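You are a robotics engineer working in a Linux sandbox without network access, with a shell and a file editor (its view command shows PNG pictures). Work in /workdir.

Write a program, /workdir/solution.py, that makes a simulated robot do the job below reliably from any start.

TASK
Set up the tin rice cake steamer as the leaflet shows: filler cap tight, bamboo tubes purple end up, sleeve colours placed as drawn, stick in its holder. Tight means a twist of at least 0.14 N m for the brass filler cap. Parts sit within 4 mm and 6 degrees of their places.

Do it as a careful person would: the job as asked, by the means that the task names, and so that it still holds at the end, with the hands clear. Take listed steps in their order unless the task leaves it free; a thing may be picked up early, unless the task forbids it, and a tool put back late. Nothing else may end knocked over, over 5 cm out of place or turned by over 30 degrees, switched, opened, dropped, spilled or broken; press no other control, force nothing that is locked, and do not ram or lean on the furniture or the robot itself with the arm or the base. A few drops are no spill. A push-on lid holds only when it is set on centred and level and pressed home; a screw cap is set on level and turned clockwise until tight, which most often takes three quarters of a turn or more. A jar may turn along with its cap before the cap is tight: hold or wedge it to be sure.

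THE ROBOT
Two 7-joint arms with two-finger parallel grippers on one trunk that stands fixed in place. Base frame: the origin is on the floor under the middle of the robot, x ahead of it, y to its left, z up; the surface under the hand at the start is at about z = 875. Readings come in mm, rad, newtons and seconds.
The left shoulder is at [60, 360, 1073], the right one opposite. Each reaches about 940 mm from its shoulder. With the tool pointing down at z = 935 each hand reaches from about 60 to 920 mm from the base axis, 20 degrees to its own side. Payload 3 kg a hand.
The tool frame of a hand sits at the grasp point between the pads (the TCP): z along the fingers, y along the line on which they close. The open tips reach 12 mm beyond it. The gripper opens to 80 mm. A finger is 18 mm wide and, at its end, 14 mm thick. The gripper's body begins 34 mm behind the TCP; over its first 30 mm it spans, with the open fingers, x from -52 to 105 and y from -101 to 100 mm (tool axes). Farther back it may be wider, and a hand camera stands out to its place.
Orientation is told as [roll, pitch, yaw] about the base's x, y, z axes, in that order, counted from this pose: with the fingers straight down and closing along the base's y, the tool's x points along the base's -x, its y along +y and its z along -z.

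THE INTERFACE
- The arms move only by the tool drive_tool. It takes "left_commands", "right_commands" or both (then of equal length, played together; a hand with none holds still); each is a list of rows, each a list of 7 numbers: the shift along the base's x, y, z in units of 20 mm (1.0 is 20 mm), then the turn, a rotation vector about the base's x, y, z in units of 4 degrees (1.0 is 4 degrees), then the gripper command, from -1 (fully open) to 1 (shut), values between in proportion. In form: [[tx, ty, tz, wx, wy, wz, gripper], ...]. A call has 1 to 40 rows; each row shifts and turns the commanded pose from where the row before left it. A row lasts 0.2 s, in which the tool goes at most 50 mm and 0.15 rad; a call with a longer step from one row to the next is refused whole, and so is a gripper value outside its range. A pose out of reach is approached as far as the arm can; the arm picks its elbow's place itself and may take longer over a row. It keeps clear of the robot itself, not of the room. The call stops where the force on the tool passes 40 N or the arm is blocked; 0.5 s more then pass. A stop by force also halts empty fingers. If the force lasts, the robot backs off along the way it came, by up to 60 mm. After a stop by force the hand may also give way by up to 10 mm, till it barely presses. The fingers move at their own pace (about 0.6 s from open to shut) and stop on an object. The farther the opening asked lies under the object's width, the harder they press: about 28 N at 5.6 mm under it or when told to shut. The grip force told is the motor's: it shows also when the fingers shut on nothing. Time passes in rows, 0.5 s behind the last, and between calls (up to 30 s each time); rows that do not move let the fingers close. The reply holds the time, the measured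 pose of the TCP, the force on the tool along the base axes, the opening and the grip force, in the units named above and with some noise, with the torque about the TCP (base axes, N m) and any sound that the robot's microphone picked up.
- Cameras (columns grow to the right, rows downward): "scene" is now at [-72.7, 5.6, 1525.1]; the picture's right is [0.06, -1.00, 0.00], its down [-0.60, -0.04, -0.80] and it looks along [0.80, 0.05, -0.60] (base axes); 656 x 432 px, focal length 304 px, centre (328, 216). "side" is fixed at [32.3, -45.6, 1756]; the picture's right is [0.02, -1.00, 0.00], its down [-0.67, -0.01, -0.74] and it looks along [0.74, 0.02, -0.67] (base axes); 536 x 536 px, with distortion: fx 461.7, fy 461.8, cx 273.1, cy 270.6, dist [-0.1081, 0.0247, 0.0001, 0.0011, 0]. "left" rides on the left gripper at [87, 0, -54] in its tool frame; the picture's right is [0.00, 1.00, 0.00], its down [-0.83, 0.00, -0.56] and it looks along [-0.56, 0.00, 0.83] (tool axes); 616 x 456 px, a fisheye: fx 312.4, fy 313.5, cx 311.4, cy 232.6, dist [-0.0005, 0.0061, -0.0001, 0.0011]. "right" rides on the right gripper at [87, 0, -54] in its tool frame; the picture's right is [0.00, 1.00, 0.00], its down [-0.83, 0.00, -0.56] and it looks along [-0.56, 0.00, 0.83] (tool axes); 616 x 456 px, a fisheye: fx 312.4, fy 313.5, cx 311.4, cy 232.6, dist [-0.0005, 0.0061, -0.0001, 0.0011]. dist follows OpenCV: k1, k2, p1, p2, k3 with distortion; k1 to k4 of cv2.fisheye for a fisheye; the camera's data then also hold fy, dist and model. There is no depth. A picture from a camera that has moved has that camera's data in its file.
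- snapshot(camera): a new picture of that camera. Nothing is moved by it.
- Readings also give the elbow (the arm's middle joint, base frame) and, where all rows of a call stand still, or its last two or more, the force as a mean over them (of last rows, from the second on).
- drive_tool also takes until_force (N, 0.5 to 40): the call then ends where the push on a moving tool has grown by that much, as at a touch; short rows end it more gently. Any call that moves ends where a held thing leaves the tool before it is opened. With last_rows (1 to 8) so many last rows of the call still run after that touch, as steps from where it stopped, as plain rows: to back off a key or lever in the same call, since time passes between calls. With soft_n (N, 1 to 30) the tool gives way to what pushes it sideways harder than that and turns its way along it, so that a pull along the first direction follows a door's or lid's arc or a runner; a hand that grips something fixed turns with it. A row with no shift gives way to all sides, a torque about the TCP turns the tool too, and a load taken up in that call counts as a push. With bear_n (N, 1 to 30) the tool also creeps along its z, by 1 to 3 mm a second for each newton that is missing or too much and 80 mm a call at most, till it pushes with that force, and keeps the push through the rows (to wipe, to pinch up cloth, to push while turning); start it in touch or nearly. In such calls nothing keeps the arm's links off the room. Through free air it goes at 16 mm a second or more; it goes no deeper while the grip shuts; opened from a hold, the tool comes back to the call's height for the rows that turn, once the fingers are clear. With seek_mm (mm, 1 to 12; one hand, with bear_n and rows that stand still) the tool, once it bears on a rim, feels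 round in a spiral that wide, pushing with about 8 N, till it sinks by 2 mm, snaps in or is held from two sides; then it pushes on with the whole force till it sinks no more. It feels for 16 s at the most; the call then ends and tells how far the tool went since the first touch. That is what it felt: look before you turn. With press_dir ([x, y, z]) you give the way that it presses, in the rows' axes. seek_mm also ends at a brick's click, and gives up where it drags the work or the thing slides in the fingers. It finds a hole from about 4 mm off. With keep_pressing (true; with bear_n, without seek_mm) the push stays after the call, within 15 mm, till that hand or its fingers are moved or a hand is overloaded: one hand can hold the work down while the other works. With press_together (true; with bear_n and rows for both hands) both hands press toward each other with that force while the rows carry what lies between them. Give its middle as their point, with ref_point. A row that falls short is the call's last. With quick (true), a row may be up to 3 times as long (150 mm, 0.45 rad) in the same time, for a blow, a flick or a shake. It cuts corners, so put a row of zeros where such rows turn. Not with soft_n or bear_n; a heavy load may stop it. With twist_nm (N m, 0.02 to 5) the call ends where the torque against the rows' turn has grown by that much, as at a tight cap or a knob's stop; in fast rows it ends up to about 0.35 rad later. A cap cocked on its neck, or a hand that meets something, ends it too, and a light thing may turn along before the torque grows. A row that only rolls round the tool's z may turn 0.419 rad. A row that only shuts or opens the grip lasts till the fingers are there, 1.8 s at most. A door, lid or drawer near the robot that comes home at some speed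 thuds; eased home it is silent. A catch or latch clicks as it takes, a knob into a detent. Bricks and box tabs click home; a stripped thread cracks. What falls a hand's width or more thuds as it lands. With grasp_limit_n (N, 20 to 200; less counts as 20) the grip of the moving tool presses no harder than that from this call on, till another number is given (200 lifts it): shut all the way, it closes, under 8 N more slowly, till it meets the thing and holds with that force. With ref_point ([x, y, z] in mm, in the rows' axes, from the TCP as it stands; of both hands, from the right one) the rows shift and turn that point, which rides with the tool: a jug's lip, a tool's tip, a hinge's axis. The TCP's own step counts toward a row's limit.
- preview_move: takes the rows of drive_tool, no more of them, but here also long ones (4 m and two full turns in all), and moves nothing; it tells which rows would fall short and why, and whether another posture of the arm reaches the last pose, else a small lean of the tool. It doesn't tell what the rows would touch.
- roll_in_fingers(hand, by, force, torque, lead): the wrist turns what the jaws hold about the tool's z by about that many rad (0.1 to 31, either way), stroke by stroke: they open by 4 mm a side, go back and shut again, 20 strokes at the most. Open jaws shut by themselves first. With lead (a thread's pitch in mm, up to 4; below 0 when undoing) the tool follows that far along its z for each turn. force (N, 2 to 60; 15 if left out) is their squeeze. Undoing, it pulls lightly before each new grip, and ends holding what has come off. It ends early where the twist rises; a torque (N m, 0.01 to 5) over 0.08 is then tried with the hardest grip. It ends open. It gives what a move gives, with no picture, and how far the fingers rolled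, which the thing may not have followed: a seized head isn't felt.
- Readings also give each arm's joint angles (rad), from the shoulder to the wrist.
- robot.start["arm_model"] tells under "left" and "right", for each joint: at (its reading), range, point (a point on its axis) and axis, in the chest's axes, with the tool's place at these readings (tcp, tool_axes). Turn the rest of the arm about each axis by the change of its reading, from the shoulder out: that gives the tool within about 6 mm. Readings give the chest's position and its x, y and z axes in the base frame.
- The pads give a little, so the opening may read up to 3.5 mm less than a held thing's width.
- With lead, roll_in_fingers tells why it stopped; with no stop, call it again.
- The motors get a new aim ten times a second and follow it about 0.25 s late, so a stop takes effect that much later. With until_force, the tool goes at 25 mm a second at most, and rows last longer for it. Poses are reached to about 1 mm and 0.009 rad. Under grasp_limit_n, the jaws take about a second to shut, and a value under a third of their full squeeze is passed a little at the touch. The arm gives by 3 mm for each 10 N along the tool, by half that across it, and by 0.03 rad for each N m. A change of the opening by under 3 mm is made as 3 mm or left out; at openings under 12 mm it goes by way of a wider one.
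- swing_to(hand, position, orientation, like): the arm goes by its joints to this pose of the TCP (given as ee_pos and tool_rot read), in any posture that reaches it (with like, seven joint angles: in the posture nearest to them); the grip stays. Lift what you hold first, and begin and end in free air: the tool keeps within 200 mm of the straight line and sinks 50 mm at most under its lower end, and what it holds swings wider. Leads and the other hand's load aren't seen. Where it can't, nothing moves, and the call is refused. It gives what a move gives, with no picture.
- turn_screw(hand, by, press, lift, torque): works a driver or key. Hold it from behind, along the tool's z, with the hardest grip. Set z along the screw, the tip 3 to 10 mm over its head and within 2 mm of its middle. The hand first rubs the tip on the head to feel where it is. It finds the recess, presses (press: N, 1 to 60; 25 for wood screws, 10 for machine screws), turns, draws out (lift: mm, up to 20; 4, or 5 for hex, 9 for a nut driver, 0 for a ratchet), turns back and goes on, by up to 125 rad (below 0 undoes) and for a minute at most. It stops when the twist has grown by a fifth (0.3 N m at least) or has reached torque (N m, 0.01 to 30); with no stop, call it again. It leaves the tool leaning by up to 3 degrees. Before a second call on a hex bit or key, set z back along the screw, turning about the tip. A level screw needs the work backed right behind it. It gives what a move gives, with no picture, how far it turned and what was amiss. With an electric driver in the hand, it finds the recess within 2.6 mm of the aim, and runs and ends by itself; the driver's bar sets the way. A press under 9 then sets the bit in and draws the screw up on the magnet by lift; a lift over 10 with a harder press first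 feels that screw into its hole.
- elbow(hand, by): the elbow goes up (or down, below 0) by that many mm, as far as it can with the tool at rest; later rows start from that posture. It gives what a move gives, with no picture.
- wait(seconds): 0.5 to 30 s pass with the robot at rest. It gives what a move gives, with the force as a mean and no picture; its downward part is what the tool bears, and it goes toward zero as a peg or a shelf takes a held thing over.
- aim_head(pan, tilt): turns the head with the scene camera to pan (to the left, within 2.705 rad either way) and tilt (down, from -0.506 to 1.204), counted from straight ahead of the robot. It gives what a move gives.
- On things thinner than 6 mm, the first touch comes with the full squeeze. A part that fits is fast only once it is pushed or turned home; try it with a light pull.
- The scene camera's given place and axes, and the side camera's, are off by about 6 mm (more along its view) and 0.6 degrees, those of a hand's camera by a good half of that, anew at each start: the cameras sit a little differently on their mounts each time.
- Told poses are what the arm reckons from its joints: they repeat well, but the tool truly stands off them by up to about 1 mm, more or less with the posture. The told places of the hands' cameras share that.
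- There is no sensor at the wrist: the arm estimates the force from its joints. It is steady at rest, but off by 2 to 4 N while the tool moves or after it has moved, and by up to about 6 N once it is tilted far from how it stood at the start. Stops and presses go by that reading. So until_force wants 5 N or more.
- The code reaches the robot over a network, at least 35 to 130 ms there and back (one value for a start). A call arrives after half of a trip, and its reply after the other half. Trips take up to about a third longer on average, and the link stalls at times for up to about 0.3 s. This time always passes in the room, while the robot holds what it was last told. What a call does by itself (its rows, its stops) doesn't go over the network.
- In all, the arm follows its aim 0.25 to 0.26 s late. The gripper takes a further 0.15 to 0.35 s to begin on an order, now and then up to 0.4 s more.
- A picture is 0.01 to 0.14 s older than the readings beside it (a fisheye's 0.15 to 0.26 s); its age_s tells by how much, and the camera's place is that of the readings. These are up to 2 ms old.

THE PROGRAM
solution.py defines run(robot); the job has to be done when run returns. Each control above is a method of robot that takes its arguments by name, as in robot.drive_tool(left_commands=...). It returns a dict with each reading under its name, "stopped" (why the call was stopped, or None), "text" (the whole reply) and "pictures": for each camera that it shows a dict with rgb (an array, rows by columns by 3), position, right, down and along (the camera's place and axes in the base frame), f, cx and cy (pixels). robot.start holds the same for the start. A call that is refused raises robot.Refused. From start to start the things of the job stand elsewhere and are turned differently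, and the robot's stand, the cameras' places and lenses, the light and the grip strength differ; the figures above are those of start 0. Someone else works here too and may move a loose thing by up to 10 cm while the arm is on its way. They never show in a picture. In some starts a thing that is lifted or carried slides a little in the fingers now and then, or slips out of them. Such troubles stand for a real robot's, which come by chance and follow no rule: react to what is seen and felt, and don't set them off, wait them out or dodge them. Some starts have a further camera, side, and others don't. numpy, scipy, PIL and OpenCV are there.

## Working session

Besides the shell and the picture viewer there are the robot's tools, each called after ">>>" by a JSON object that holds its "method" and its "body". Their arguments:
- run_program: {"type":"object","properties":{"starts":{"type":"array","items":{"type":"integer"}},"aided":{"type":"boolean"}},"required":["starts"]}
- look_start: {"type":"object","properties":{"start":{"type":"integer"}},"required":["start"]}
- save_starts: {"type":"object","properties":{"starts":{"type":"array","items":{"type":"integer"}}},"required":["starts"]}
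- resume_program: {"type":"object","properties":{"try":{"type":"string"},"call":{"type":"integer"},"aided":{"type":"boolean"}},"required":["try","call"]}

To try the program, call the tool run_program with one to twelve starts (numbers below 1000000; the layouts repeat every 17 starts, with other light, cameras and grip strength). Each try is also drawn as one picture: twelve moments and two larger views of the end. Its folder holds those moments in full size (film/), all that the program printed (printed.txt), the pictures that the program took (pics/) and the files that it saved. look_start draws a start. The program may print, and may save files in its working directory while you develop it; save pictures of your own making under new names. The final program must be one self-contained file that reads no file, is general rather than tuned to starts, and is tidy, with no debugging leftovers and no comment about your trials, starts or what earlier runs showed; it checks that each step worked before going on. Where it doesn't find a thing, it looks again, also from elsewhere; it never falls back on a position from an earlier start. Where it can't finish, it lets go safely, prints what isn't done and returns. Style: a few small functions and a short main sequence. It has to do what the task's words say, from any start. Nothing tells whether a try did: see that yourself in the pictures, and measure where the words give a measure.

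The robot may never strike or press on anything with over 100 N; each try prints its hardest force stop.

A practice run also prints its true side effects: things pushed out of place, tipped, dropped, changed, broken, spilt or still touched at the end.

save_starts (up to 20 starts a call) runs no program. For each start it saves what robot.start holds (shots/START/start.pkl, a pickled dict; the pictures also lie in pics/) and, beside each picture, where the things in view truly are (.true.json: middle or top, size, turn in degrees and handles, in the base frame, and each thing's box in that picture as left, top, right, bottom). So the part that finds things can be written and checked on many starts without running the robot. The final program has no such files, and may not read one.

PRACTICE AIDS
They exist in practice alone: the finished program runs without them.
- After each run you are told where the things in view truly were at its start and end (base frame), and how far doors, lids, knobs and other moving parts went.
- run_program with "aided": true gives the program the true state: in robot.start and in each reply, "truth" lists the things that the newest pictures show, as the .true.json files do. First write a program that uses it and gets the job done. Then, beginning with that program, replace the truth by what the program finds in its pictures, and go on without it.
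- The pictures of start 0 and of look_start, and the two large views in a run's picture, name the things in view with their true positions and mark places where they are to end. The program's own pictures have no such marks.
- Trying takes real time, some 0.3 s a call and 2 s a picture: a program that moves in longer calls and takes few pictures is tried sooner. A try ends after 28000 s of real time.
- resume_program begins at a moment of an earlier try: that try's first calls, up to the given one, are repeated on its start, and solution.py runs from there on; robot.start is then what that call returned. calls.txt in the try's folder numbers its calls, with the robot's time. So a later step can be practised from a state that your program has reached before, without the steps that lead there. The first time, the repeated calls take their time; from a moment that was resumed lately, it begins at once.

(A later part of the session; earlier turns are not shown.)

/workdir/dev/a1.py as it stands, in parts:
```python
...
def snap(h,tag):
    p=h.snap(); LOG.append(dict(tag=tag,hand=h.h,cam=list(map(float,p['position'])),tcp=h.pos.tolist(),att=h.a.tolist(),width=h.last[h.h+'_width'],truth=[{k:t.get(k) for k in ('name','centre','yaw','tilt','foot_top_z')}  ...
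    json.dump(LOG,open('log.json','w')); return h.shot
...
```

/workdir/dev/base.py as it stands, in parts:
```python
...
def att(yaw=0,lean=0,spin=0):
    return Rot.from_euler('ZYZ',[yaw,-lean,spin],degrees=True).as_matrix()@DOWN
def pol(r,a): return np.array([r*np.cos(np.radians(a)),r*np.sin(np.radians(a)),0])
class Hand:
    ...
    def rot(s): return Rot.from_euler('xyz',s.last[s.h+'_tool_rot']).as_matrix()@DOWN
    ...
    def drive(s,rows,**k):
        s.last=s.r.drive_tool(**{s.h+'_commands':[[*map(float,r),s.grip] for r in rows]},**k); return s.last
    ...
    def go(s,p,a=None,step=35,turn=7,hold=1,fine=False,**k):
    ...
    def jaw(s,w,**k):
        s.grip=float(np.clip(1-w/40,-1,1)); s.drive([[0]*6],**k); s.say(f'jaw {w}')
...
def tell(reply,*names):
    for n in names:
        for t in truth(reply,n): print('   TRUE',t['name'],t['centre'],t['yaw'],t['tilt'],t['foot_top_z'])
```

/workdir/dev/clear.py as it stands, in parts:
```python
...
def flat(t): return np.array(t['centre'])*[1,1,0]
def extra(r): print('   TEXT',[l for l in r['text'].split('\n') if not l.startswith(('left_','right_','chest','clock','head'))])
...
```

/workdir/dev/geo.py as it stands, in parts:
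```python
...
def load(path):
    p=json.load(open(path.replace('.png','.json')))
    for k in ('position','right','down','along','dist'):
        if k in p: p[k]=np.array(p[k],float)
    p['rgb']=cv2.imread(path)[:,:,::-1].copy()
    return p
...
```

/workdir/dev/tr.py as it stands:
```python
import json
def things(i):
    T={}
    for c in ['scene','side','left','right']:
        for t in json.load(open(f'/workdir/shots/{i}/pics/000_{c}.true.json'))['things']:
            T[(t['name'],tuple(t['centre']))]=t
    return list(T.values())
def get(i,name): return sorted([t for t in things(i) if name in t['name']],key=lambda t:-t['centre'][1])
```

```bash
cd /workdir && grep -v choose runs/016_start0/printed.txt | cut -c1-200 | head -75
```

```text
HELD lid lifted left w 6.8 d [ -1.4  34.2 -12.1] (1, 2)
HELD lid near left w 6.6 d [ -0.2  34.  -12.3] (3, 2)
HELD lid over left w 6.6 d [ -0.1  33.9 -13.1] (3, 2)
   go err[ 1.2 -1.1  8.3] [ 1 left [ 701.8  254.7 1003.3] [0.8, -1.1, -2.7] stopped in row 13 (left hand): the force on the tool changed by as much as was asked; the commanded pose now l
   TRUE tin nozzle lid [735.0, 252.0, 990.0] -93.0 0 [973.0, 1007.0]
   TRUE tin steamer boiler [735.0, 253.0, 935.0] -95.0 0 [875.0, 995.0]
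HELD cap lifted right w 30.8 d [  0.4  -0.3 -12.3] (0, 202)
HELD cap relay right w 30.8 d [  0.5  -0.1 -12. ] (0, 202)
   go err[-0.1 -0.3 16.6] [-0 right [709.9  15.7 909.6] [-2.3, 0.0, 0.9] stopped in row 11 (right hand): the force on the tool changed by as much as was asked; the commanded pose now 
HELD cap lifted left w 30.6 d [ -0.    0.4 -15.9] (0, 262)
HELD cap high left w 30.6 d [  0.1  -0.4 -16.1] (0, 261)
holder 0.0 [-3.7, -0.3, 0.2]
HELD cap over left w 30.6 d [  0.2   0.7 -15.5] (0, 261)
   go err[ 0.7 -0.7 11.4] [ 0 left [ 790.3  247.7 1021.4] [0.8, -0.2, 0.7] stopped in row 12 (left hand): the force on the tool changed by as much as was asked; the commanded pose now l
stroke 0 [ 790.5  247.7 1020.5] [0.1, -0.9, -3.4] [0.0, -0.03, 0.07] 30.6
stroke 1 [ 790.1  247.3 1020.1] [-2.0, -0.6, -2.0] [-0.11, -0.32, -0.14] 30.4
stroke 2 [ 790.3  247.7 1020. ] [-0.9, -0.9, 0.3] [-0.08, -0.32, -0.05] 30.4
stroke 3 [ 790.3  247.6 1020.3] [0.2, 0.0, -1.0] [-0.26, -0.03, -0.08] 30.4
stroke 4 [ 790.2  247.5 1020.6] [-0.6, -0.9, -1.5] [-0.14, -0.03, -0.05] 30.4
   go err[-0.1  0.2  1.3] [-0 left [ 790.2  248.  1020.7] [-0.8, -1.2, -0.5] stopped in row 24 (left hand): the torque grew by the amount asked; the commanded pose is now the measured one
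stroke 5 [ 790.2  248.  1020.7] [-0.8, -1.2, -0.5] [-0.06, -0.12, -0.03] 30.4
TORQUE -0.07
   TRUE brass filler cap [790.0, 248.0, 1000.0] -27.0 0 [984.0, 1016.0]
   TRUE tin steamer boiler [735.0, 253.0, 935.0] -95.0 0 [875.0, 995.0]
   TRUE brass filler cap [790.0, 248.0, 1000.0] -27.0 0 [984.0, 1016.0]
   TRUE tin steamer boiler [735.0, 253.0, 935.0] -95.0 0 [875.0, 995.0]
   TRUE tin nozzle lid [735.0, 252.0, 990.0] -94.0 0 [973.0, 1007.0]
HELD tube lifted right w 29.4 d [  0.3   0.2 -59.8] (0, 322)
HELD tube relay right w 29.4 d [  0.3   0.1 -59.8] (0, 322)
   go err[ 0.3  0.3 15.7] [ 0 right [ 710.3   16.3 1015.7] [-2.9, -0.3, 0.3] stopped in row 10 (right hand): the force on the tool changed by as much as was asked; the commanded pose now 
HELD tube lifted left w 29.6 d [ -0.2   0.4 -58.4] (0, 22)
HELD tube over left w 29.6 d [  0.    0.6 -58.7] (0, 22)
   go err[ 0.6 -0.8  9.5] [ 0 left [ 759.1  294.7 1116.5] [-0.9, -3.0, 0.5] stopped in row 16 (left hand): the force on the tool changed by as much as was asked; the commanded pose now l
   TRUE bamboo tube [759.0, 295.0, 1058.0] -18.0 0 [983.0, 1133.0]
   TRUE bamboo tube [805.0, -211.0, 956.0] -88.0 0 [881.0, 1031.0]
   TRUE bamboo tube [807.0, -267.0, 956.0] -88.0 0 [881.0, 1031.0]
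HELD tube lifted right w 29.4 d [  0.4   0.  -59.9] (0, 322)
HELD tube relay right w 29.4 d [  0.6  -0.6 -58.9] (0, 322)
   go err[ 0.1  0.3 15.2] [ 0 right [ 710.1   16.3 1015.2] [-3.1, -0.3, 0.0] stopped in row 11 (right hand): the force on the tool changed by as much as was asked; the commanded pose now 
HELD tube lifted left w 29.6 d [ -0.2   0.5 -58.2] (0, 22)
HELD tube over left w 29.6 d [ -0.    0.5 -58.5] (1, 21)
   go err[ 0.5 -0.3  9.8] [ 0 left [ 753.3  204.3 1116.8] [-0.6, -2.1, -0.3] stopped in row 16 (left hand): the force on the tool changed by as much as was asked; the commanded pose now l
   TRUE bamboo tube [759.0, 295.0, 1058.0] -18.0 0 [983.0, 1133.0]
   TRUE bamboo tube [753.0, 206.0, 1058.0] 22.0 0 [983.0, 1133.0]
   TRUE bamboo tube [807.0, -267.0, 956.0] -88.0 0 [881.0, 1031.0]
HELD tube lifted right w 29.6 d [ -0.5  -0.3 -58.2] (0, 332)
HELD tube relay right w 29.6 d [ -0.6  -0.3 -59.1] (0, 332)
   go err[-0.8  0.8 14.7] [-0 right [ 709.2   16.8 1014.7] [-1.3, -0.8, 0.0] stopped in row 11 (right hand): the force on the tool changed by as much as was asked; the commanded pose now 
HELD tube lifted left w 29.2 d [  0.1  -0.2 -58.8] (0, 32)
HELD tube over left w 29.2 d [ -0.3  -0.1 -58.6] (0, 32)
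   go err[-0.3 -0.1  9.3] [-0 left [ 684.9  254.9 1116.3] [-1.3, -2.7, -0.2] stopped in row 16 (left hand): the force on the tool changed by as much as was asked; the commanded pose now l
   TRUE bamboo tube [759.0, 295.0, 1058.0] -18.0 0 [983.0, 1133.0]
   TRUE bamboo tube [685.0, 255.0, 1058.0] 22.0 0 [983.0, 1133.0]
   TRUE bamboo tube [753.0, 206.0, 1058.0] 22.0 0 [983.0, 1133.0]
HELD yellow lifted right w 39.6 d [  0.2   0.1 -26.5] (0, 222)
HELD yellow relay right w 39.6 d [  0.6   0.  -26.4] (0, 222)
   go err[ 0.   0.2 14.5] [-0 right [710.   16.2 942.5] [-2.1, 0.4, 0.0] stopped in row 11 (right hand): the force on the tool changed by as much as was asked; the commanded pose now 
HELD yellow lifted left w 40.2 d [ -0.8   0.1 -33. ] (0, 272)
HELD yellow beside left w 40.2 d [ -0.5   0.5 -33.2] (0, 272)
HELD yellow over left w 40.2 d [ -0.2  -0.7 -32.7] (0, 272)
   TRUE cloth grip sleeve [760.0, 295.0, 1042.0] -148.0 0 [1007.0, 1077.0]
   TRUE cloth grip sleeve [701.0, -194.0, 916.0] -88.0 0 [881.0, 951.0]
   TRUE cloth grip sleeve [703.0, -258.0, 916.0] -88.0 0 [881.0, 951.0]
HELD blue lifted right w 40.0 d [ -0.1  -0.1 -27.6] (0, 322)
HELD blue relay right w 40.0 d [  0.3  -0.4 -27.1] (0, 322)
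   go err[ 0.9  0.1 15.1] [-0 right [710.9  16.1 943.1] [-1.5, 0.0, -0.4] stopped in row 12 (right hand): the force on the tool changed by as much as was asked; the commanded pose now 
HELD blue lifted left w 39.4 d [ -0.1  -0.  -33.1] (1, 12)
HELD blue beside left w 39.4 d [  0.7   0.3 -33.3] (0, 12)
HELD blue over left w 39.4 d [  0.2   0.  -32.8] (0, 12)
   TRUE cloth grip sleeve [760.0, 295.0, 1042.0] -148.0 0 [1007.0, 1077.0]
   TRUE cloth grip sleeve [753.0, 206.0, 1042.0] 72.0 0 [1007.0, 1077.0]
   TRUE cloth grip sleeve [701.0, -194.0, 916.0] -88.0 0 [881.0, 951.0]
HELD red lifted right w 40.0 d [  0.3  -0.8 -27.2] (0, 261)
HELD red relay right w 40.0 d [  0.8  -0.1 -26.3] (1, 261)
   go err[-0.4  0.4 14.6] [-0 right [709.6  16.4 942.6] [-1.7, 0.0, 2.0] stopped in row 11 (right hand): the force on the tool changed by as much as was asked; the commanded pose now 
```

View /workdir/runs/016_start0/film.png

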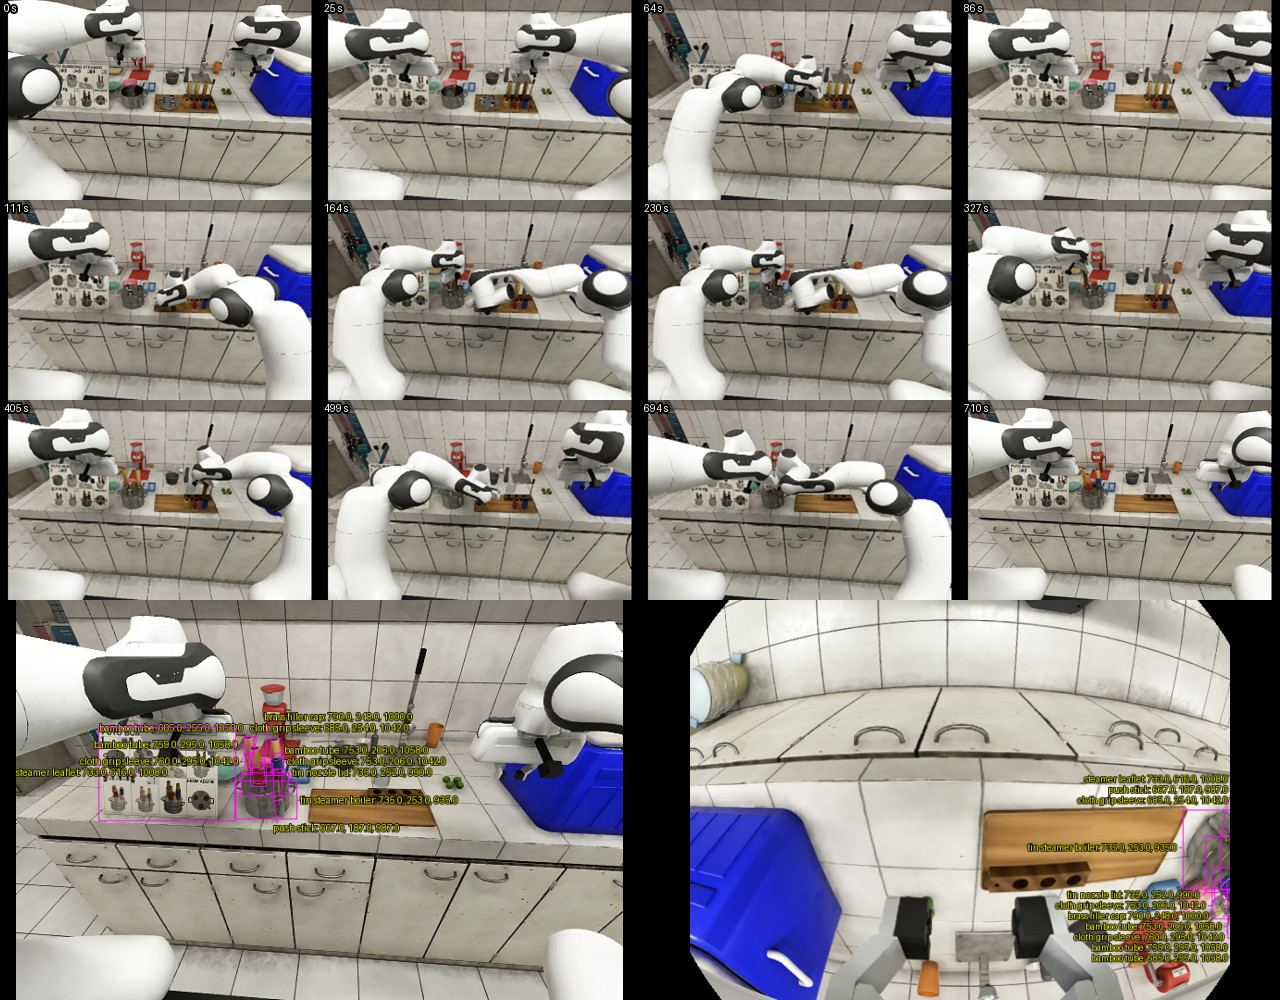

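```bash
cd /workdir && cat > dev/lg.py <<'E'
import json,glob,os,numpy as np
from geo import load
def log(run):
    L=json.load(open(f'/workdir/runs/{run}/log.json'))
    F=sorted(f for f in glob.glob(f'/workdir/runs/{run}/pics/*.png') if ('left' in f or 'right' in f) and '/000_' not in f)
    P={tuple(json.load(open(f[:-3]+'json'))['position']):[] for f in F}
    for f in F: P[tuple(json.load(open(f[:-3]+'json'))['position'])].append(f)
    for e in L: e['file']=P[tuple(e['cam'])].pop(0); e['run']=run
    return L
E
dev/py -c "
from lg import *
for e in log('016_start0')[:32]: print(e['file'][-14:],e['tag'],np.round(e['tcp']),e['att'],e['width'])
"; grep -n "" runs/016_start0/calls.txt | sed -n 95,125p | tr '\n' ';'
```

```text
s/002_left.png survey [ 600.  200. 1230.] [0.0, 0.0, 0.0] 80.0
/004_right.png survey [ 600. -330. 1229.] [0.0, 0.0, 0.0] 80.0
s/006_left.png leaflet [ 600.  380. 1151.] [10.0, 15.0, 0.0] 80.0
s/009_left.png leaflet [ 635.  468. 1020.] [0.0, 20.0, 0.0] 80.0
/015_right.png calib [ 719.   11. 1130.] [-35.0, 0.0, 0.0] 80.0
/018_right.png calib [ 716.  -19. 1130.] [25.0, 0.0, 0.0] 80.0
/020_right.png calib [ 741.  -36. 1130.] [85.0, 0.0, 0.0] 80.0
/023_right.png survey [ 619. -199. 1179.] [0.0, 0.0, 0.0] 80.0
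s/029_left.png boiler [ 716.  230. 1180.] [50.0, 0.0, 0.0] 80.0
s/031_left.png boiler [ 706.  258. 1180.] [-10.0, 0.0, 0.0] 80.0
s/034_left.png boiler [ 725.  281. 1180.] [-70.0, 0.0, 0.0] 80.0
s/038_left.png calib [ 716.  -19. 1130.] [30.0, 0.0, 0.0] 80.0
s/040_left.png calib [ 717.    8. 1130.] [-30.0, 0.0, 0.0] 80.0
s/044_left.png calib [ 739.   24. 1129.] [-90.0, 0.0, 0.0] 80.0
s/049_left.png pick lid [717. -26. 970.] [-53.0, 10.0, 0.0] 15.8
s/055_left.png held lid lifted [718. -26. 970.] [-53.0, 10.0, 0.0] 6.8
s/058_left.png held lid near [ 683.  196. 1050.] [-95.0, 10.0, 0.0] 6.6
s/061_left.png held lid over [ 703.  256. 1030.] [-95.0, 10.0, 0.0] 6.6
s/069_left.png lidded [ 716.  253. 1130.] [0.0, 0.0, 0.0] 15.6
/078_right.png pick cap [ 708. -312.  959.] [70.0, 20.0, 0.0] 46.0
/084_right.png held cap lifted [ 708. -312.  954.] [70.0, 20.0, 0.0] 30.8
/089_right.png held cap relay [710.  16. 934.] [30.0, 20.0, 0.0] 30.8
/094_right.png stood cap [710.  16. 959.] [30.0, 20.0, 0.0] 45.8
s/103_left.png pick cap [710.  17. 963.] [-30.0, 0.0, 0.0] 45.6
s/108_left.png held cap lifted [711.  17. 958.] [-30.0, 0.0, 0.0] 30.6
s/113_left.png held cap high [ 790.  247. 1075.] [0.0, 0.0, 0.0] 30.6
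/119_right.png holder [ 589.   80. 1025.] [50.0, 55.0, 0.0] 35.8
s/124_left.png held cap over [ 790.  248. 1040.] [60.0, 0.0, 0.0] 30.6
s/158_left.png tight [ 790.  248. 1021.] [-107.6011301500894, 0.0, 0.0] 38.4
s/168_left.png capped [ 715.  253. 1130.] [0.0, 0.0, 0.0] 38.4
/176_right.png pick tube [ 803. -156. 1066.] [-50.0, 20.0, 0.0] 44.0
/181_right.png held tube lifted [ 803. -156. 1061.] [-50.0, 20.0, 0.0] 29.4
95:95 147.7 s drive_tool;96:96 148.6 s drive_tool;97:97 148.7 s snapshot;98:98 149.5 s drive_tool;99:99 150.7 s drive_tool;100:100 153.7 s drive_tool;101:101 153.8 s snapshot;102:102 155.2 s drive_tool;103:103 158.2 s drive_tool;104:104 164.2 s drive_tool;105:105 165.7 s drive_tool;106:106 171.1 s drive_tool;107:107 172.3 s drive_tool;108:108 182.2 s drive_tool;109:109 184.5 s drive_tool;110:110 189.9 s drive_tool;111:111 191.1 s drive_tool;112:112 198.3 s drive_tool;113:113 200.5 s drive_tool;114:114 205.9 s drive_tool;115:115 207.2 s drive_tool;116:116 214.7 s drive_tool;117:117 217.0 s drive_tool;118:118 222.4 s drive_tool;119:119 223.6 s drive_tool;120:120 230.4 s drive_tool;121:121 232.3 s drive_tool;122:122 237.7 s drive_tool;123:123 238.9 s drive_tool;124:124 245.1 s drive_tool;125:125 246.7 s wait;
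```

```bash
cd /workdir && sed -n 88,96p runs/016_start0/calls.txt | tr '\n' ';'; cat > dev/e8.py <<'E'
def run(robot):
    L=Hand(robot,'left'); R=Hand(robot,'right'); L.grip=1; R.grip=0.1
    print(L.pos,R.pos,R.rot,robot.start['right_joint angles'],robot.start['right_elbow'],robot.start['left_elbow'])
    B=np.array([735,253,0.]); H=B+pol(100.3,-5-129.7)
    print(json.dumps(robot.start.get('arm_model',{}).get('right'))[:1500])
    R.go([520,-20,1100],(50,55)); print(R.last['right_joint angles'],R.last['right_elbow']);extra(R.last)
    R.go(H+Z*945-70*att(50,55)[:,2]); print(R.last['right_joint angles'],R.last['right_elbow']); extra(R.last)
    robot.snapshot(camera='scene')
E
cat dev/base.py dev/clear.py dev/e8.py > solution.py
```

```text
88 134.7 s snapshot;89 136.6 s drive_tool;90 139.0 s drive_tool;91 140.4 s drive_tool;92 140.5 s snapshot;93 141.7 s drive_tool;94 145.6 s drive_tool;95 147.7 s drive_tool;96 148.6 s drive_tool;
```

>>> {"method": "resume_program", "body": {"try": "016_start0", "call": 93, "aided": true}}

```text
start 0: the program ran to its end; ended at 148 s after 3 calls; force stops 0; side effects: bumbong cap is still touched; picture: runs/017_start0/film.png
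truly, at the start (base frame, mm): tin steamer boiler middle [735.0, 253.0, 935.0], turned -95.0 degrees; tin nozzle lid middle [743.0, -6.0, 898.0], turned -53.0 degrees; bamboo tube middle [803.0, -155.0, 956.0], turned -88.0 degrees; cloth grip sleeve middle [701.0, -194.0, 916.0], turned -88.0 degrees; bamboo tube middle [805.0, -211.0, 956.0], turned -88.0 degrees; cloth grip sleeve middle [703.0, -258.0, 916.0], turned -88.0 degrees; bamboo tube middle [807.0, -267.0, 956.0], turned -88.0 degrees; cloth grip sleeve middle [699.0, -130.0, 916.0], turned -88.0 degrees; push stick middle [807.0, -313.0, 969.0], turned -88.0 degrees; brass filler cap middle [708.0, -312.0, 897.0], turned -88.0 degrees; steamer parts tray middle [747.0, -124.0, 892.0], turned -88.0 degrees; ice block middle [911.0, 188.0, 896.0], turned -180.0 degrees
truly, at the end (base frame, mm): tin steamer boiler middle [735.0, 253.0, 935.0], turned -95.0 degrees; tin nozzle lid middle [735.0, 252.0, 990.0], turned -93.0 degrees; bamboo tube middle [803.0, -155.0, 956.0], turned -88.0 degrees; cloth grip sleeve middle [701.0, -194.0, 916.0], turned -88.0 degrees; bamboo tube middle [805.0, -211.0, 956.0], turned -88.0 degrees; cloth grip sleeve middle [703.0, -258.0, 916.0], turned -88.0 degrees; bamboo tube middle [807.0, -267.0, 956.0], turned -88.0 degrees; cloth grip sleeve middle [699.0, -130.0, 916.0], turned -88.0 degrees; push stick middle [808.0, -313.0, 968.0], turned -88.0 degrees; brass filler cap middle [791.0, 248.0, 1059.0], turned -99.0 degrees; ice block middle [911.0, 188.0, 896.0], turned -180.0 degrees; melamine bowl middle [935.0, 325.0, 903.0], turned -180.0 degrees; ice block middle [959.0, 188.0, 896.0], turned -180.0 degrees; ice tub middle [935.0, 165.0, 890.0], turned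 -180.0 degrees; ice block middle [935.0, 140.0, 896.0], turned -180.0 degrees; steamer parts tray middle [747.0, -124.0, 892.0], turned -88.0 degrees
truly, parts that move: bowl cabinet left drawer slides from 0 (shut) to 328 (open) mm: 0 at the start, 0 to 0 on the way, 0 at the end; baking cabinet right drawer slides from 0 (shut) to 328 (open) mm: 0 at the start, 0 to 0 on the way, 0 at the end; ice crusher lid turns from 0 (shut) to 110 (open) degrees: -0 at the start, -0 to -0 on the way, -0 at the end; bowl cabinet right drawer slides from 0 (shut) to 328 (open) mm: 0 at the start, 0 to 0 on the way, 0 at the end
[ 789.9  247.3 1075. ] [ 480.  -380.5 1199.1] [[-9.99996000e-01 -1.99999867e-03 -1.99999467e-03]
 [-1.99999467e-03  9.99998000e-01 -3.99999467e-06]
 [ 1.99999867e-03 -4.23516474e-22 -9.99998000e-01]] [0.312, -0.463, -0.291, 2.189, -0.131, 1.401, 0.07] [-0.1, -404.0, 1391.0] [313.9, 321.1, 1273.9]
{"at": [0.00314, -0.111, -0.01082, 1.84586, -0.0014, 1.40691, -0.00785], "range": [[-2.86234, 2.86234], [-1.72788, 1.72788], [-2.86234, 2.86234], [0.10472, 3.03687], [-2.86234, 2.86234], [-0.57596, 3.12414], [-3.64774, 2.07694]], "point": [[60.0, -360.0, 0.0], [60.0, -360.0, 0.0], [25.0, -360.1, 314.1], [107.0, -360.7, 323.2], [499.3, -363.7, 341.9], [499.3, -363.7, 341.9], [587.3, -364.4, 234.9]], "axis": [[0.0, 0.0, 1.0], [-0.0032, 1.0, 0.0], [-0.1108, -0.0004, 0.9938], [0.0075, 1.0, 0.0012], [0.9866, -0.0072, -0.1633], [0.0073, 1.0, -0.0003], [-0.0001, -0.0003, -1.0]], "slides": [false, false, false, false, false, false, false], "tcp": [587.3, -364.4, 134.9], "tool_axes": [[-1.0, -0.0006, 0.0001], [-0.0006, 1.0, -0.0003], [-0.0001, -0.0003, -1.0]]}
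go err[ 1.  -0.5  0.1] [ 0.14 -0.29 -0.17] right [ 521.   -20.5 1100.1] F[-3.6, 0.2, -0.6] T[0.27, -0.51, -0.08] w35.8 g0.1 t145.6  
[1.876, -0.349, -1.182, 2.557, 0.269, -0.239, -0.614] [157.0, -412.0, 1381.1]
   TEXT ["right joints allow a turn about the tool's z of: [3.84, -4.712]"]
go err[-37.7 -57.5  40.7] [ 0.27 -0.31  0.1 ] right [ 589.9   80.3 1025.9] F[-2.8, -0.7, 0.1] T[-0.04, -0.28, -0.06] w35.8 g0.0 t147.8  
[2.857, -0.867, -1.77, 1.983, 1.11, -0.572, -1.754] [324.1, -353.2, 1264.9]
   TEXT ['right hand out of reach, approached as far as the arm can: row 5 (row 5: joint 1, 6 at its end (1 is at the shoulder); short by 16.0 mm and 0.0 rad)', "right joints allow a turn about the tool's z of: [3.84, -1.92]"]
```

```bash
cd /workdir
cat > dev/e8.py <<'E'
def torque(h):
    h.drive([[0]*6]*4); return h.last[h.h+'_wrist_torque'][2]
def run(robot):
    Hand.say=lambda s,tag: s.last['stopped'] and print('  ',tag[:26],s.h,s.pos,s.last[s.h+'_ft_force'],s.last['stopped'][:110])
    L=Hand(robot,'left'); R=Hand(robot,'right',(50,55,0)); L.grip=1; R.grip=1
    y=L.rot[:,1]; L.a[0]=np.degrees(np.arctan2(-y[0],y[1]))
    r=robot.preview_move(left_commands=[[0,0,5,0,0,0,1],[15,0,0,0,0,0,1]]); print({k:v for k,v in r.items() if k not in('truth','pictures')})
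    r=robot.preview_move(left_commands=[[0,0,5,0,0,0,1]]); print({k:v for k,v in r.items() if k not in('truth','pictures')})
    for bear in (None,None,12,12,12):
        L.jaw(38); L.go(L.p,(20,0),fine=True); L.jaw(0); t0=torque(L)
        k=dict(bear_n=bear) if bear else {}
        L.drive([[0]*6]*3+[[0,0,0,0,0,-0.5]]*5+[[0]*6]*4,**k); t1=L.last['left_wrist_torque'][2]; F=L.last['left_ft_force']; extra(L.last); L.p=L.pos; L.R=L.rot; L.a[0]=10
        t2=torque(L); F2=L.last['left_ft_force']; L.jaw(38); t3=torque(L); print('bear',bear,'before',t0,'end',t1,'rest',t2,'released',t3,F,F2,L.last['left_ft_force'],L.pos)
        R.snap(); tell(R.shot,'cap','boiler')
E
cat dev/base.py dev/clear.py dev/e8.py > solution.py
```

```text
(no output)
```

>>> {"method": "resume_program", "body": {"try": "016_start0", "call": 124, "aided": true}}

```text
start 0: the program ran to its end; ended at 315 s after 49 calls; force stops 0; side effects: none; picture: runs/018_start0/film.png
truly, at the start (base frame, mm): tin steamer boiler middle [735.0, 253.0, 935.0], turned -95.0 degrees; tin nozzle lid middle [743.0, -6.0, 898.0], turned -53.0 degrees; bamboo tube middle [803.0, -155.0, 956.0], turned -88.0 degrees; cloth grip sleeve middle [701.0, -194.0, 916.0], turned -88.0 degrees; bamboo tube middle [805.0, -211.0, 956.0], turned -88.0 degrees; cloth grip sleeve middle [703.0, -258.0, 916.0], turned -88.0 degrees; bamboo tube middle [807.0, -267.0, 956.0], turned -88.0 degrees; cloth grip sleeve middle [699.0, -130.0, 916.0], turned -88.0 degrees; push stick middle [807.0, -313.0, 969.0], turned -88.0 degrees; brass filler cap middle [708.0, -312.0, 897.0], turned -88.0 degrees; steamer parts tray middle [747.0, -124.0, 892.0], turned -88.0 degrees; ice block middle [911.0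, 188.0, 896.0], turned -180.0 degrees
truly, at the end (base frame, mm): tin steamer boiler middle [735.0, 254.0, 935.0], turned -95.0 degrees; tin nozzle lid middle [736.0, 253.0, 990.0], turned -94.0 degrees; bamboo tube middle [803.0, -155.0, 956.0], turned -88.0 degrees; cloth grip sleeve middle [701.0, -194.0, 916.0], turned -88.0 degrees; bamboo tube middle [805.0, -211.0, 956.0], turned -88.0 degrees; cloth grip sleeve middle [703.0, -258.0, 916.0], turned -88.0 degrees; bamboo tube middle [807.0, -267.0, 956.0], turned -88.0 degrees; cloth grip sleeve middle [699.0, -130.0, 916.0], turned -88.0 degrees; push stick middle [808.0, -313.0, 968.0], turned -88.0 degrees; brass filler cap middle [790.0, 248.0, 1000.0], turned -40.0 degrees; ice block middle [911.0, 188.0, 896.0], turned -180.0 degrees; melamine bowl middle [935.0, 325.0, 903.0], turned -180.0 degrees; ice tub middle [935.0, 165.0, 890.0], turned -180.0 degrees; ice block middle [959.0, 188.0, 896.0], turned -180.0 degrees; ice block middle [935.0, 140.0, 896.0], turned -180.0 degrees; saucer middle [935.0, 485.0, 884.0], turned -180.0 degrees
{'stopped': None, 'text': 'left hand would fall short: row 2 (row 2: the arm is stretched; short by 277.0 mm and 0.0 rad; no clear posture reaches the last pose from here)', 'left hand would fall short': 'row 2 (row 2: the arm is stretched; short by 277.0 mm and 0.0 rad; no clear posture reaches the last pose from here)'}
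{'stopped': None, 'text': 'every row is in reach', 'every row is in reach': ''}
   TEXT ["left joints allow a turn about the tool's z of: [4.189, -1.92]"]
bear None before -0.06 end 0.03 rest -0.02 released -0.17 [-0.4, -1.0, 0.3] [-0.3, -0.9, 0.4] [-0.4, -0.7, 0.4] [ 790.1  248.3 1020.4]
   TRUE brass filler cap [790.0, 249.0, 1000.0] -36.0 0 [984.0, 1016.0]
   TRUE tin steamer boiler [735.0, 253.0, 935.0] -95.0 0 [875.0, 995.0]
   TEXT ["left joints allow a turn about the tool's z of: [4.189, -1.92]"]
bear None before -0.18 end -0.03 rest -0.04 released -0.18 [-0.9, -1.2, 0.3] [-0.9, -1.1, 0.4] [-0.3, -1.1, 0.7] [ 790.1  248.2 1020.5]
   TRUE brass filler cap [790.0, 248.0, 1000.0] -39.0 0 [984.0, 1016.0]
   TRUE tin steamer boiler [735.0, 253.0, 935.0] -95.0 0 [875.0, 995.0]
   TEXT ["left joints allow a turn about the tool's z of: [4.189, -1.92]"]
bear 12 before -0.09 end 0.13 rest 0.11 released 0.05 [-2.8, 0.8, 11.9] [-2.6, 0.7, 11.9] [0.6, -0.1, -1.6] [ 790.7  248.3 1018.9]
   TRUE brass filler cap [790.0, 248.0, 1000.0] -39.0 0 [984.0, 1016.0]
   TRUE tin steamer boiler [735.0, 253.0, 935.0] -95.0 0 [875.0, 995.0]
   TEXT ["left joints allow a turn about the tool's z of: [4.189, -1.92]"]
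bear 12 before -0.17 end 0.05 rest 0.03 released -0.07 [2.8, -3.1, 11.8] [2.9, -3.0, 11.7] [2.4, -3.1, -0.1] [ 791.1  248.4 1018. ]
   TRUE brass filler cap [790.0, 249.0, 1000.0] -39.0 0 [984.0, 1016.0]
   TRUE tin steamer boiler [735.0, 254.0, 935.0] -95.0 0 [875.0, 995.0]
   TEXT ["left joints allow a turn about the tool's z of: [4.189, -1.92]"]
bear 12 before -0.16 end 0.14 rest 0.11 released 0.0 [-1.1, -2.8, 11.7] [-1.1, -2.8, 11.7] [-1.2, -3.1, -1.4] [ 791.2  248.3 1016.7]
   TRUE brass filler cap [790.0, 248.0, 1000.0] -40.0 0 [984.0, 1016.0]
   TRUE tin steamer boiler [735.0, 254.0, 935.0] -95.0 0 [875.0, 995.0]
```

```bash
cd /workdir && cat > dev/e8.py <<'E'
def torque(h):
    h.drive([[0]*6]*4); return h.last[h.h+'_wrist_torque'][2]
def run(robot):
    Hand.say=lambda s,tag: s.last['stopped'] and print('  ',tag[:26],s.h,s.pos,s.last[s.h+'_ft_force'],s.last['stopped'][:110])
    L=Hand(robot,'left'); R=Hand(robot,'right',(50,55,0)); L.grip=1; R.grip=1
    y=L.rot[:,1]; L.a[0]=np.degrees(np.arctan2(-y[0],y[1]))
    for z in (1020,1015,1011,1007):
        L.jaw(38); L.go(L.p*[1,1,0]+Z*z,(30,0)); L.go(L.p,(20,0),fine=True); t=torque(L); L.jaw(0); T=[t,torque(L)]
        for k in range(6):
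            L.drive([[0,0,0,0,0,-0.5]]*2+[[0]*6]*4); T.append(L.last['left_wrist_torque'][2])
        L.a[0]-=24; L.R=att(*L.a); F=L.last['left_ft_force']; g=L.last['left_grasp_force'],L.last['left_width']
        L.jaw(38); T.append(torque(L)); print(z,T,F,g,L.last['left_ft_force'],L.pos)
        R.snap(); tell(R.shot,'cap','boiler')
E
cat dev/base.py dev/clear.py dev/e8.py > solution.py
```

```text
(no output)
```

>>> {"method": "resume_program", "body": {"try": "016_start0", "call": 124, "aided": true}}

```text
start 0: the program ran to its end; ended at 336 s after 60 calls; force stops 0; side effects: none; picture: runs/019_start0/film.png
truly, at the start (base frame, mm): tin steamer boiler middle [735.0, 253.0, 935.0], turned -95.0 degrees; tin nozzle lid middle [743.0, -6.0, 898.0], turned -53.0 degrees; bamboo tube middle [803.0, -155.0, 956.0], turned -88.0 degrees; cloth grip sleeve middle [701.0, -194.0, 916.0], turned -88.0 degrees; bamboo tube middle [805.0, -211.0, 956.0], turned -88.0 degrees; cloth grip sleeve middle [703.0, -258.0, 916.0], turned -88.0 degrees; bamboo tube middle [807.0, -267.0, 956.0], turned -88.0 degrees; cloth grip sleeve middle [699.0, -130.0, 916.0], turned -88.0 degrees; push stick middle [807.0, -313.0, 969.0], turned -88.0 degrees; brass filler cap middle [708.0, -312.0, 897.0], turned -88.0 degrees; steamer parts tray middle [747.0, -124.0, 892.0], turned -88.0 degrees; ice block middle [911.0, 188.0, 896.0], turned -180.0 degrees
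truly, at the end (base frame, mm): tin steamer boiler middle [766.0, 299.0, 935.0], turned -158.0 degrees; tin nozzle lid middle [765.0, 299.0, 990.0], turned -157.0 degrees; bamboo tube middle [803.0, -155.0, 956.0], turned -88.0 degrees; cloth grip sleeve middle [701.0, -194.0, 916.0], turned -88.0 degrees; bamboo tube middle [805.0, -211.0, 956.0], turned -88.0 degrees; cloth grip sleeve middle [703.0, -258.0, 916.0], turned -88.0 degrees; bamboo tube middle [807.0, -267.0, 956.0], turned -88.0 degrees; cloth grip sleeve middle [699.0, -130.0, 916.0], turned -88.0 degrees; push stick middle [808.0, -313.0, 968.0], turned -88.0 degrees; brass filler cap middle [786.0, 248.0, 1000.0], turned -102.0 degrees; ice block middle [911.0, 188.0, 896.0], turned -180.0 degrees; melamine bowl middle [935.0, 325.0, 903.0], turned -180.0 degrees; ice tub middle [935.0, 165.0, 890.0], turned -180.0 degrees; ice block middle [959.0, 188.0, 896.0], turned -180.0 degrees; ice block middle [935.0, 140.0, 896.0], turned -180.0 degrees; saucer middle [935.0, 485.0, 884.0], turned -180.0 degrees
1020 [0.03, 0.02, 0.16, 0.19, 0.2, 0.24, 0.3, 0.19, 0.0] [0.2, 0.3, 1.0] (28.3, 30.4) [-0.1, -0.4, 0.2] [ 789.8  248.6 1020.2]
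   TRUE brass filler cap [789.0, 248.0, 1000.0] -47.0 0 [984.0, 1016.0]
   TRUE tin steamer boiler [735.0, 260.0, 935.0] -102.0 0 [875.0, 995.0]
1015 [-0.01, -0.04, 0.15, 0.3, 0.21, 0.05, 0.13, 0.09, -0.09] [-2.2, -3.5, -0.3] (27.6, 30.6) [-0.5, -1.1, -1.2] [ 790.7  248.4 1015.4]
   TRUE brass filler cap [789.0, 248.0, 1000.0] -67.0 0 [984.0, 1016.0]
   TRUE tin steamer boiler [742.0, 277.0, 935.0] -122.0 0 [875.0, 995.0]
1011 [-0.11, -0.12, 0.1, 0.27, 0.16, 0.17, 0.17, 0.2, -0.07] [-1.8, -2.2, -0.4] (28.1, 30.8) [-0.1, -2.1, -0.4] [ 790.1  248.4 1011.4]
   TRUE brass filler cap [788.0, 248.0, 1000.0] -85.0 0 [984.0, 1016.0]
   TRUE tin steamer boiler [753.0, 291.0, 935.0] -141.0 0 [875.0, 995.0]
1007 [-0.23, -0.25, 0.05, 0.11, 0.11, 0.13, 0.2, 0.01, -0.18] [-1.7, -4.7, -1.2] (28.1, 31.2) [0.4, -1.0, -0.3] [ 790.6  247.6 1007.2]
   TRUE brass filler cap [786.0, 248.0, 1000.0] -102.0 0 [984.0, 1016.0]
   TRUE tin steamer boiler [766.0, 299.0, 935.0] -158.0 0 [875.0, 995.0]
```

```bash
cd /workdir
cat > dev/e8.py <<'E'
import sys; sys.path.insert(0,'/workdir/dev')
from tr import get
def prev(h,way):
    rows=[]; p,a=h.p,h.a
    for q,b in way:
        b=np.r_[b,0][:3]; n=6
        Rs=[att(*(a+(b-a)*i/n)) for i in range(n+1)]
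        rows+=[[*((q-p)/n/20),*(Rot.from_matrix(B@A.T).as_rotvec(degrees=True)/4),h.grip] for A,B in zip(Rs,Rs[1:])]; p,a=q,b
    t=h.r.preview_move(**{h.h+'_commands':[list(map(float,r)) for r in rows]})['text']
    return 'ok' if 'every row' in t else t.split('(')[1][:32]
def run(robot):
    Hand.say=lambda s,tag:0
    L=Hand(robot,'left'); R=Hand(robot,'right')
    L.go([480,420,1250],(0,0))
    for park in ([480,-380,1200],[560,-200,1200]):
        R.go(park,(0,0)); print(R.last['right_joint angles'])
        for i in (0,1,8,14,5,2,4):
            b=get(i,'boiler')[0]; H=flat(b)+pol(100.3,b['yaw']+90-129.7)+Z*945
            print(i,[(l,prev(R,[((H-70*att(50,l)[:,2])*[1,1,0]+Z*1150,(50,l)),(H-70*att(50,l)[:,2],(50,l)),(H,(50,l))])) for l in (25,35,45,55)])
E
cat dev/base.py dev/clear.py dev/e8.py > solution.py
```

```text
(no output)
```

>>> {"method": "run_program", "body": {"starts": [0], "aided": true}}

```text
start 0: the program ran to its end; ended at 12 s after 59 calls; force stops 0; side effects: none; picture: runs/020_start0/film.png
truly, at the start (base frame, mm): tin steamer boiler middle [735.0, 253.0, 935.0], turned -95.0 degrees; tin nozzle lid middle [743.0, -6.0, 898.0], turned -53.0 degrees; bamboo tube middle [803.0, -155.0, 956.0], turned -88.0 degrees; cloth grip sleeve middle [701.0, -194.0, 916.0], turned -88.0 degrees; bamboo tube middle [805.0, -211.0, 956.0], turned -88.0 degrees; cloth grip sleeve middle [703.0, -258.0, 916.0], turned -88.0 degrees; bamboo tube middle [807.0, -267.0, 956.0], turned -88.0 degrees; cloth grip sleeve middle [699.0, -130.0, 916.0], turned -88.0 degrees; push stick middle [807.0, -313.0, 969.0], turned -88.0 degrees; brass filler cap middle [708.0, -312.0, 897.0], turned -88.0 degrees; steamer parts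 tray middle [747.0, -124.0, 892.0], turned -88.0 degrees; ice block middle [911.0, 188.0, 896.0], turned -180.0 degrees
truly, at the end (base frame, mm): tin steamer boiler middle [735.0, 253.0, 935.0], turned -95.0 degrees; tin nozzle lid middle [743.0, -6.0, 898.0], turned -53.0 degrees; bamboo tube middle [803.0, -155.0, 956.0], turned -88.0 degrees; cloth grip sleeve middle [701.0, -194.0, 916.0], turned -88.0 degrees; bamboo tube middle [805.0, -211.0, 956.0], turned -88.0 degrees; cloth grip sleeve middle [703.0, -258.0, 916.0], turned -88.0 degrees; bamboo tube middle [807.0, -267.0, 956.0], turned -88.0 degrees; cloth grip sleeve middle [699.0, -130.0, 916.0], turned -88.0 degrees; push stick middle [807.0, -313.0, 969.0], turned -88.0 degrees; brass filler cap middle [708.0, -312.0, 897.0], turned -88.0 degrees; steamer parts tray middle [747.0, -124.0, 892.0], turned -88.0 degrees; steamer leaflet middle [733.0, 616.0, 1008.0], turned -90.0 degrees
[-0.012, -0.442, -0.03, 2.192, -0.012, 1.391, -0.037]
0 [(25, 'ok'), (35, 'ok'), (45, 'ok'), (55, 'ok')]
1 [(25, 'ok'), (35, 'ok'), (45, 'ok'), (55, 'ok')]
8 [(25, 'ok'), (35, 'ok'), (45, 'ok'), (55, 'ok')]
14 [(25, 'ok'), (35, 'ok'), (45, 'ok'), (55, 'ok')]
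5 [(25, 'ok'), (35, 'ok'), (45, 'ok'), (55, 'ok')]
2 [(25, 'ok'), (35, 'ok'), (45, 'ok'), (55, 'ok')]
4 [(25, 'ok'), (35, 'ok'), (45, 'ok'), (55, 'ok')]
[0.108, -0.122, 0.19, 1.876, 0.023, 1.386, 0.291]
0 [(25, 'ok'), (35, 'ok'), (45, 'ok'), (55, 'ok')]
1 [(25, 'ok'), (35, 'ok'), (45, 'ok'), (55, 'ok')]
8 [(25, 'ok'), (35, 'ok'), (45, 'ok'), (55, 'ok')]
14 [(25, 'ok'), (35, 'ok'), (45, 'ok'), (55, 'ok')]
5 [(25, 'ok'), (35, 'ok'), (45, 'ok'), (55, 'ok')]
2 [(25, 'ok'), (35, 'ok'), (45, 'ok'), (55, 'ok')]
4 [(25, 'ok'), (35, 'ok'), (45, 'ok'), (55, 'ok')]
```

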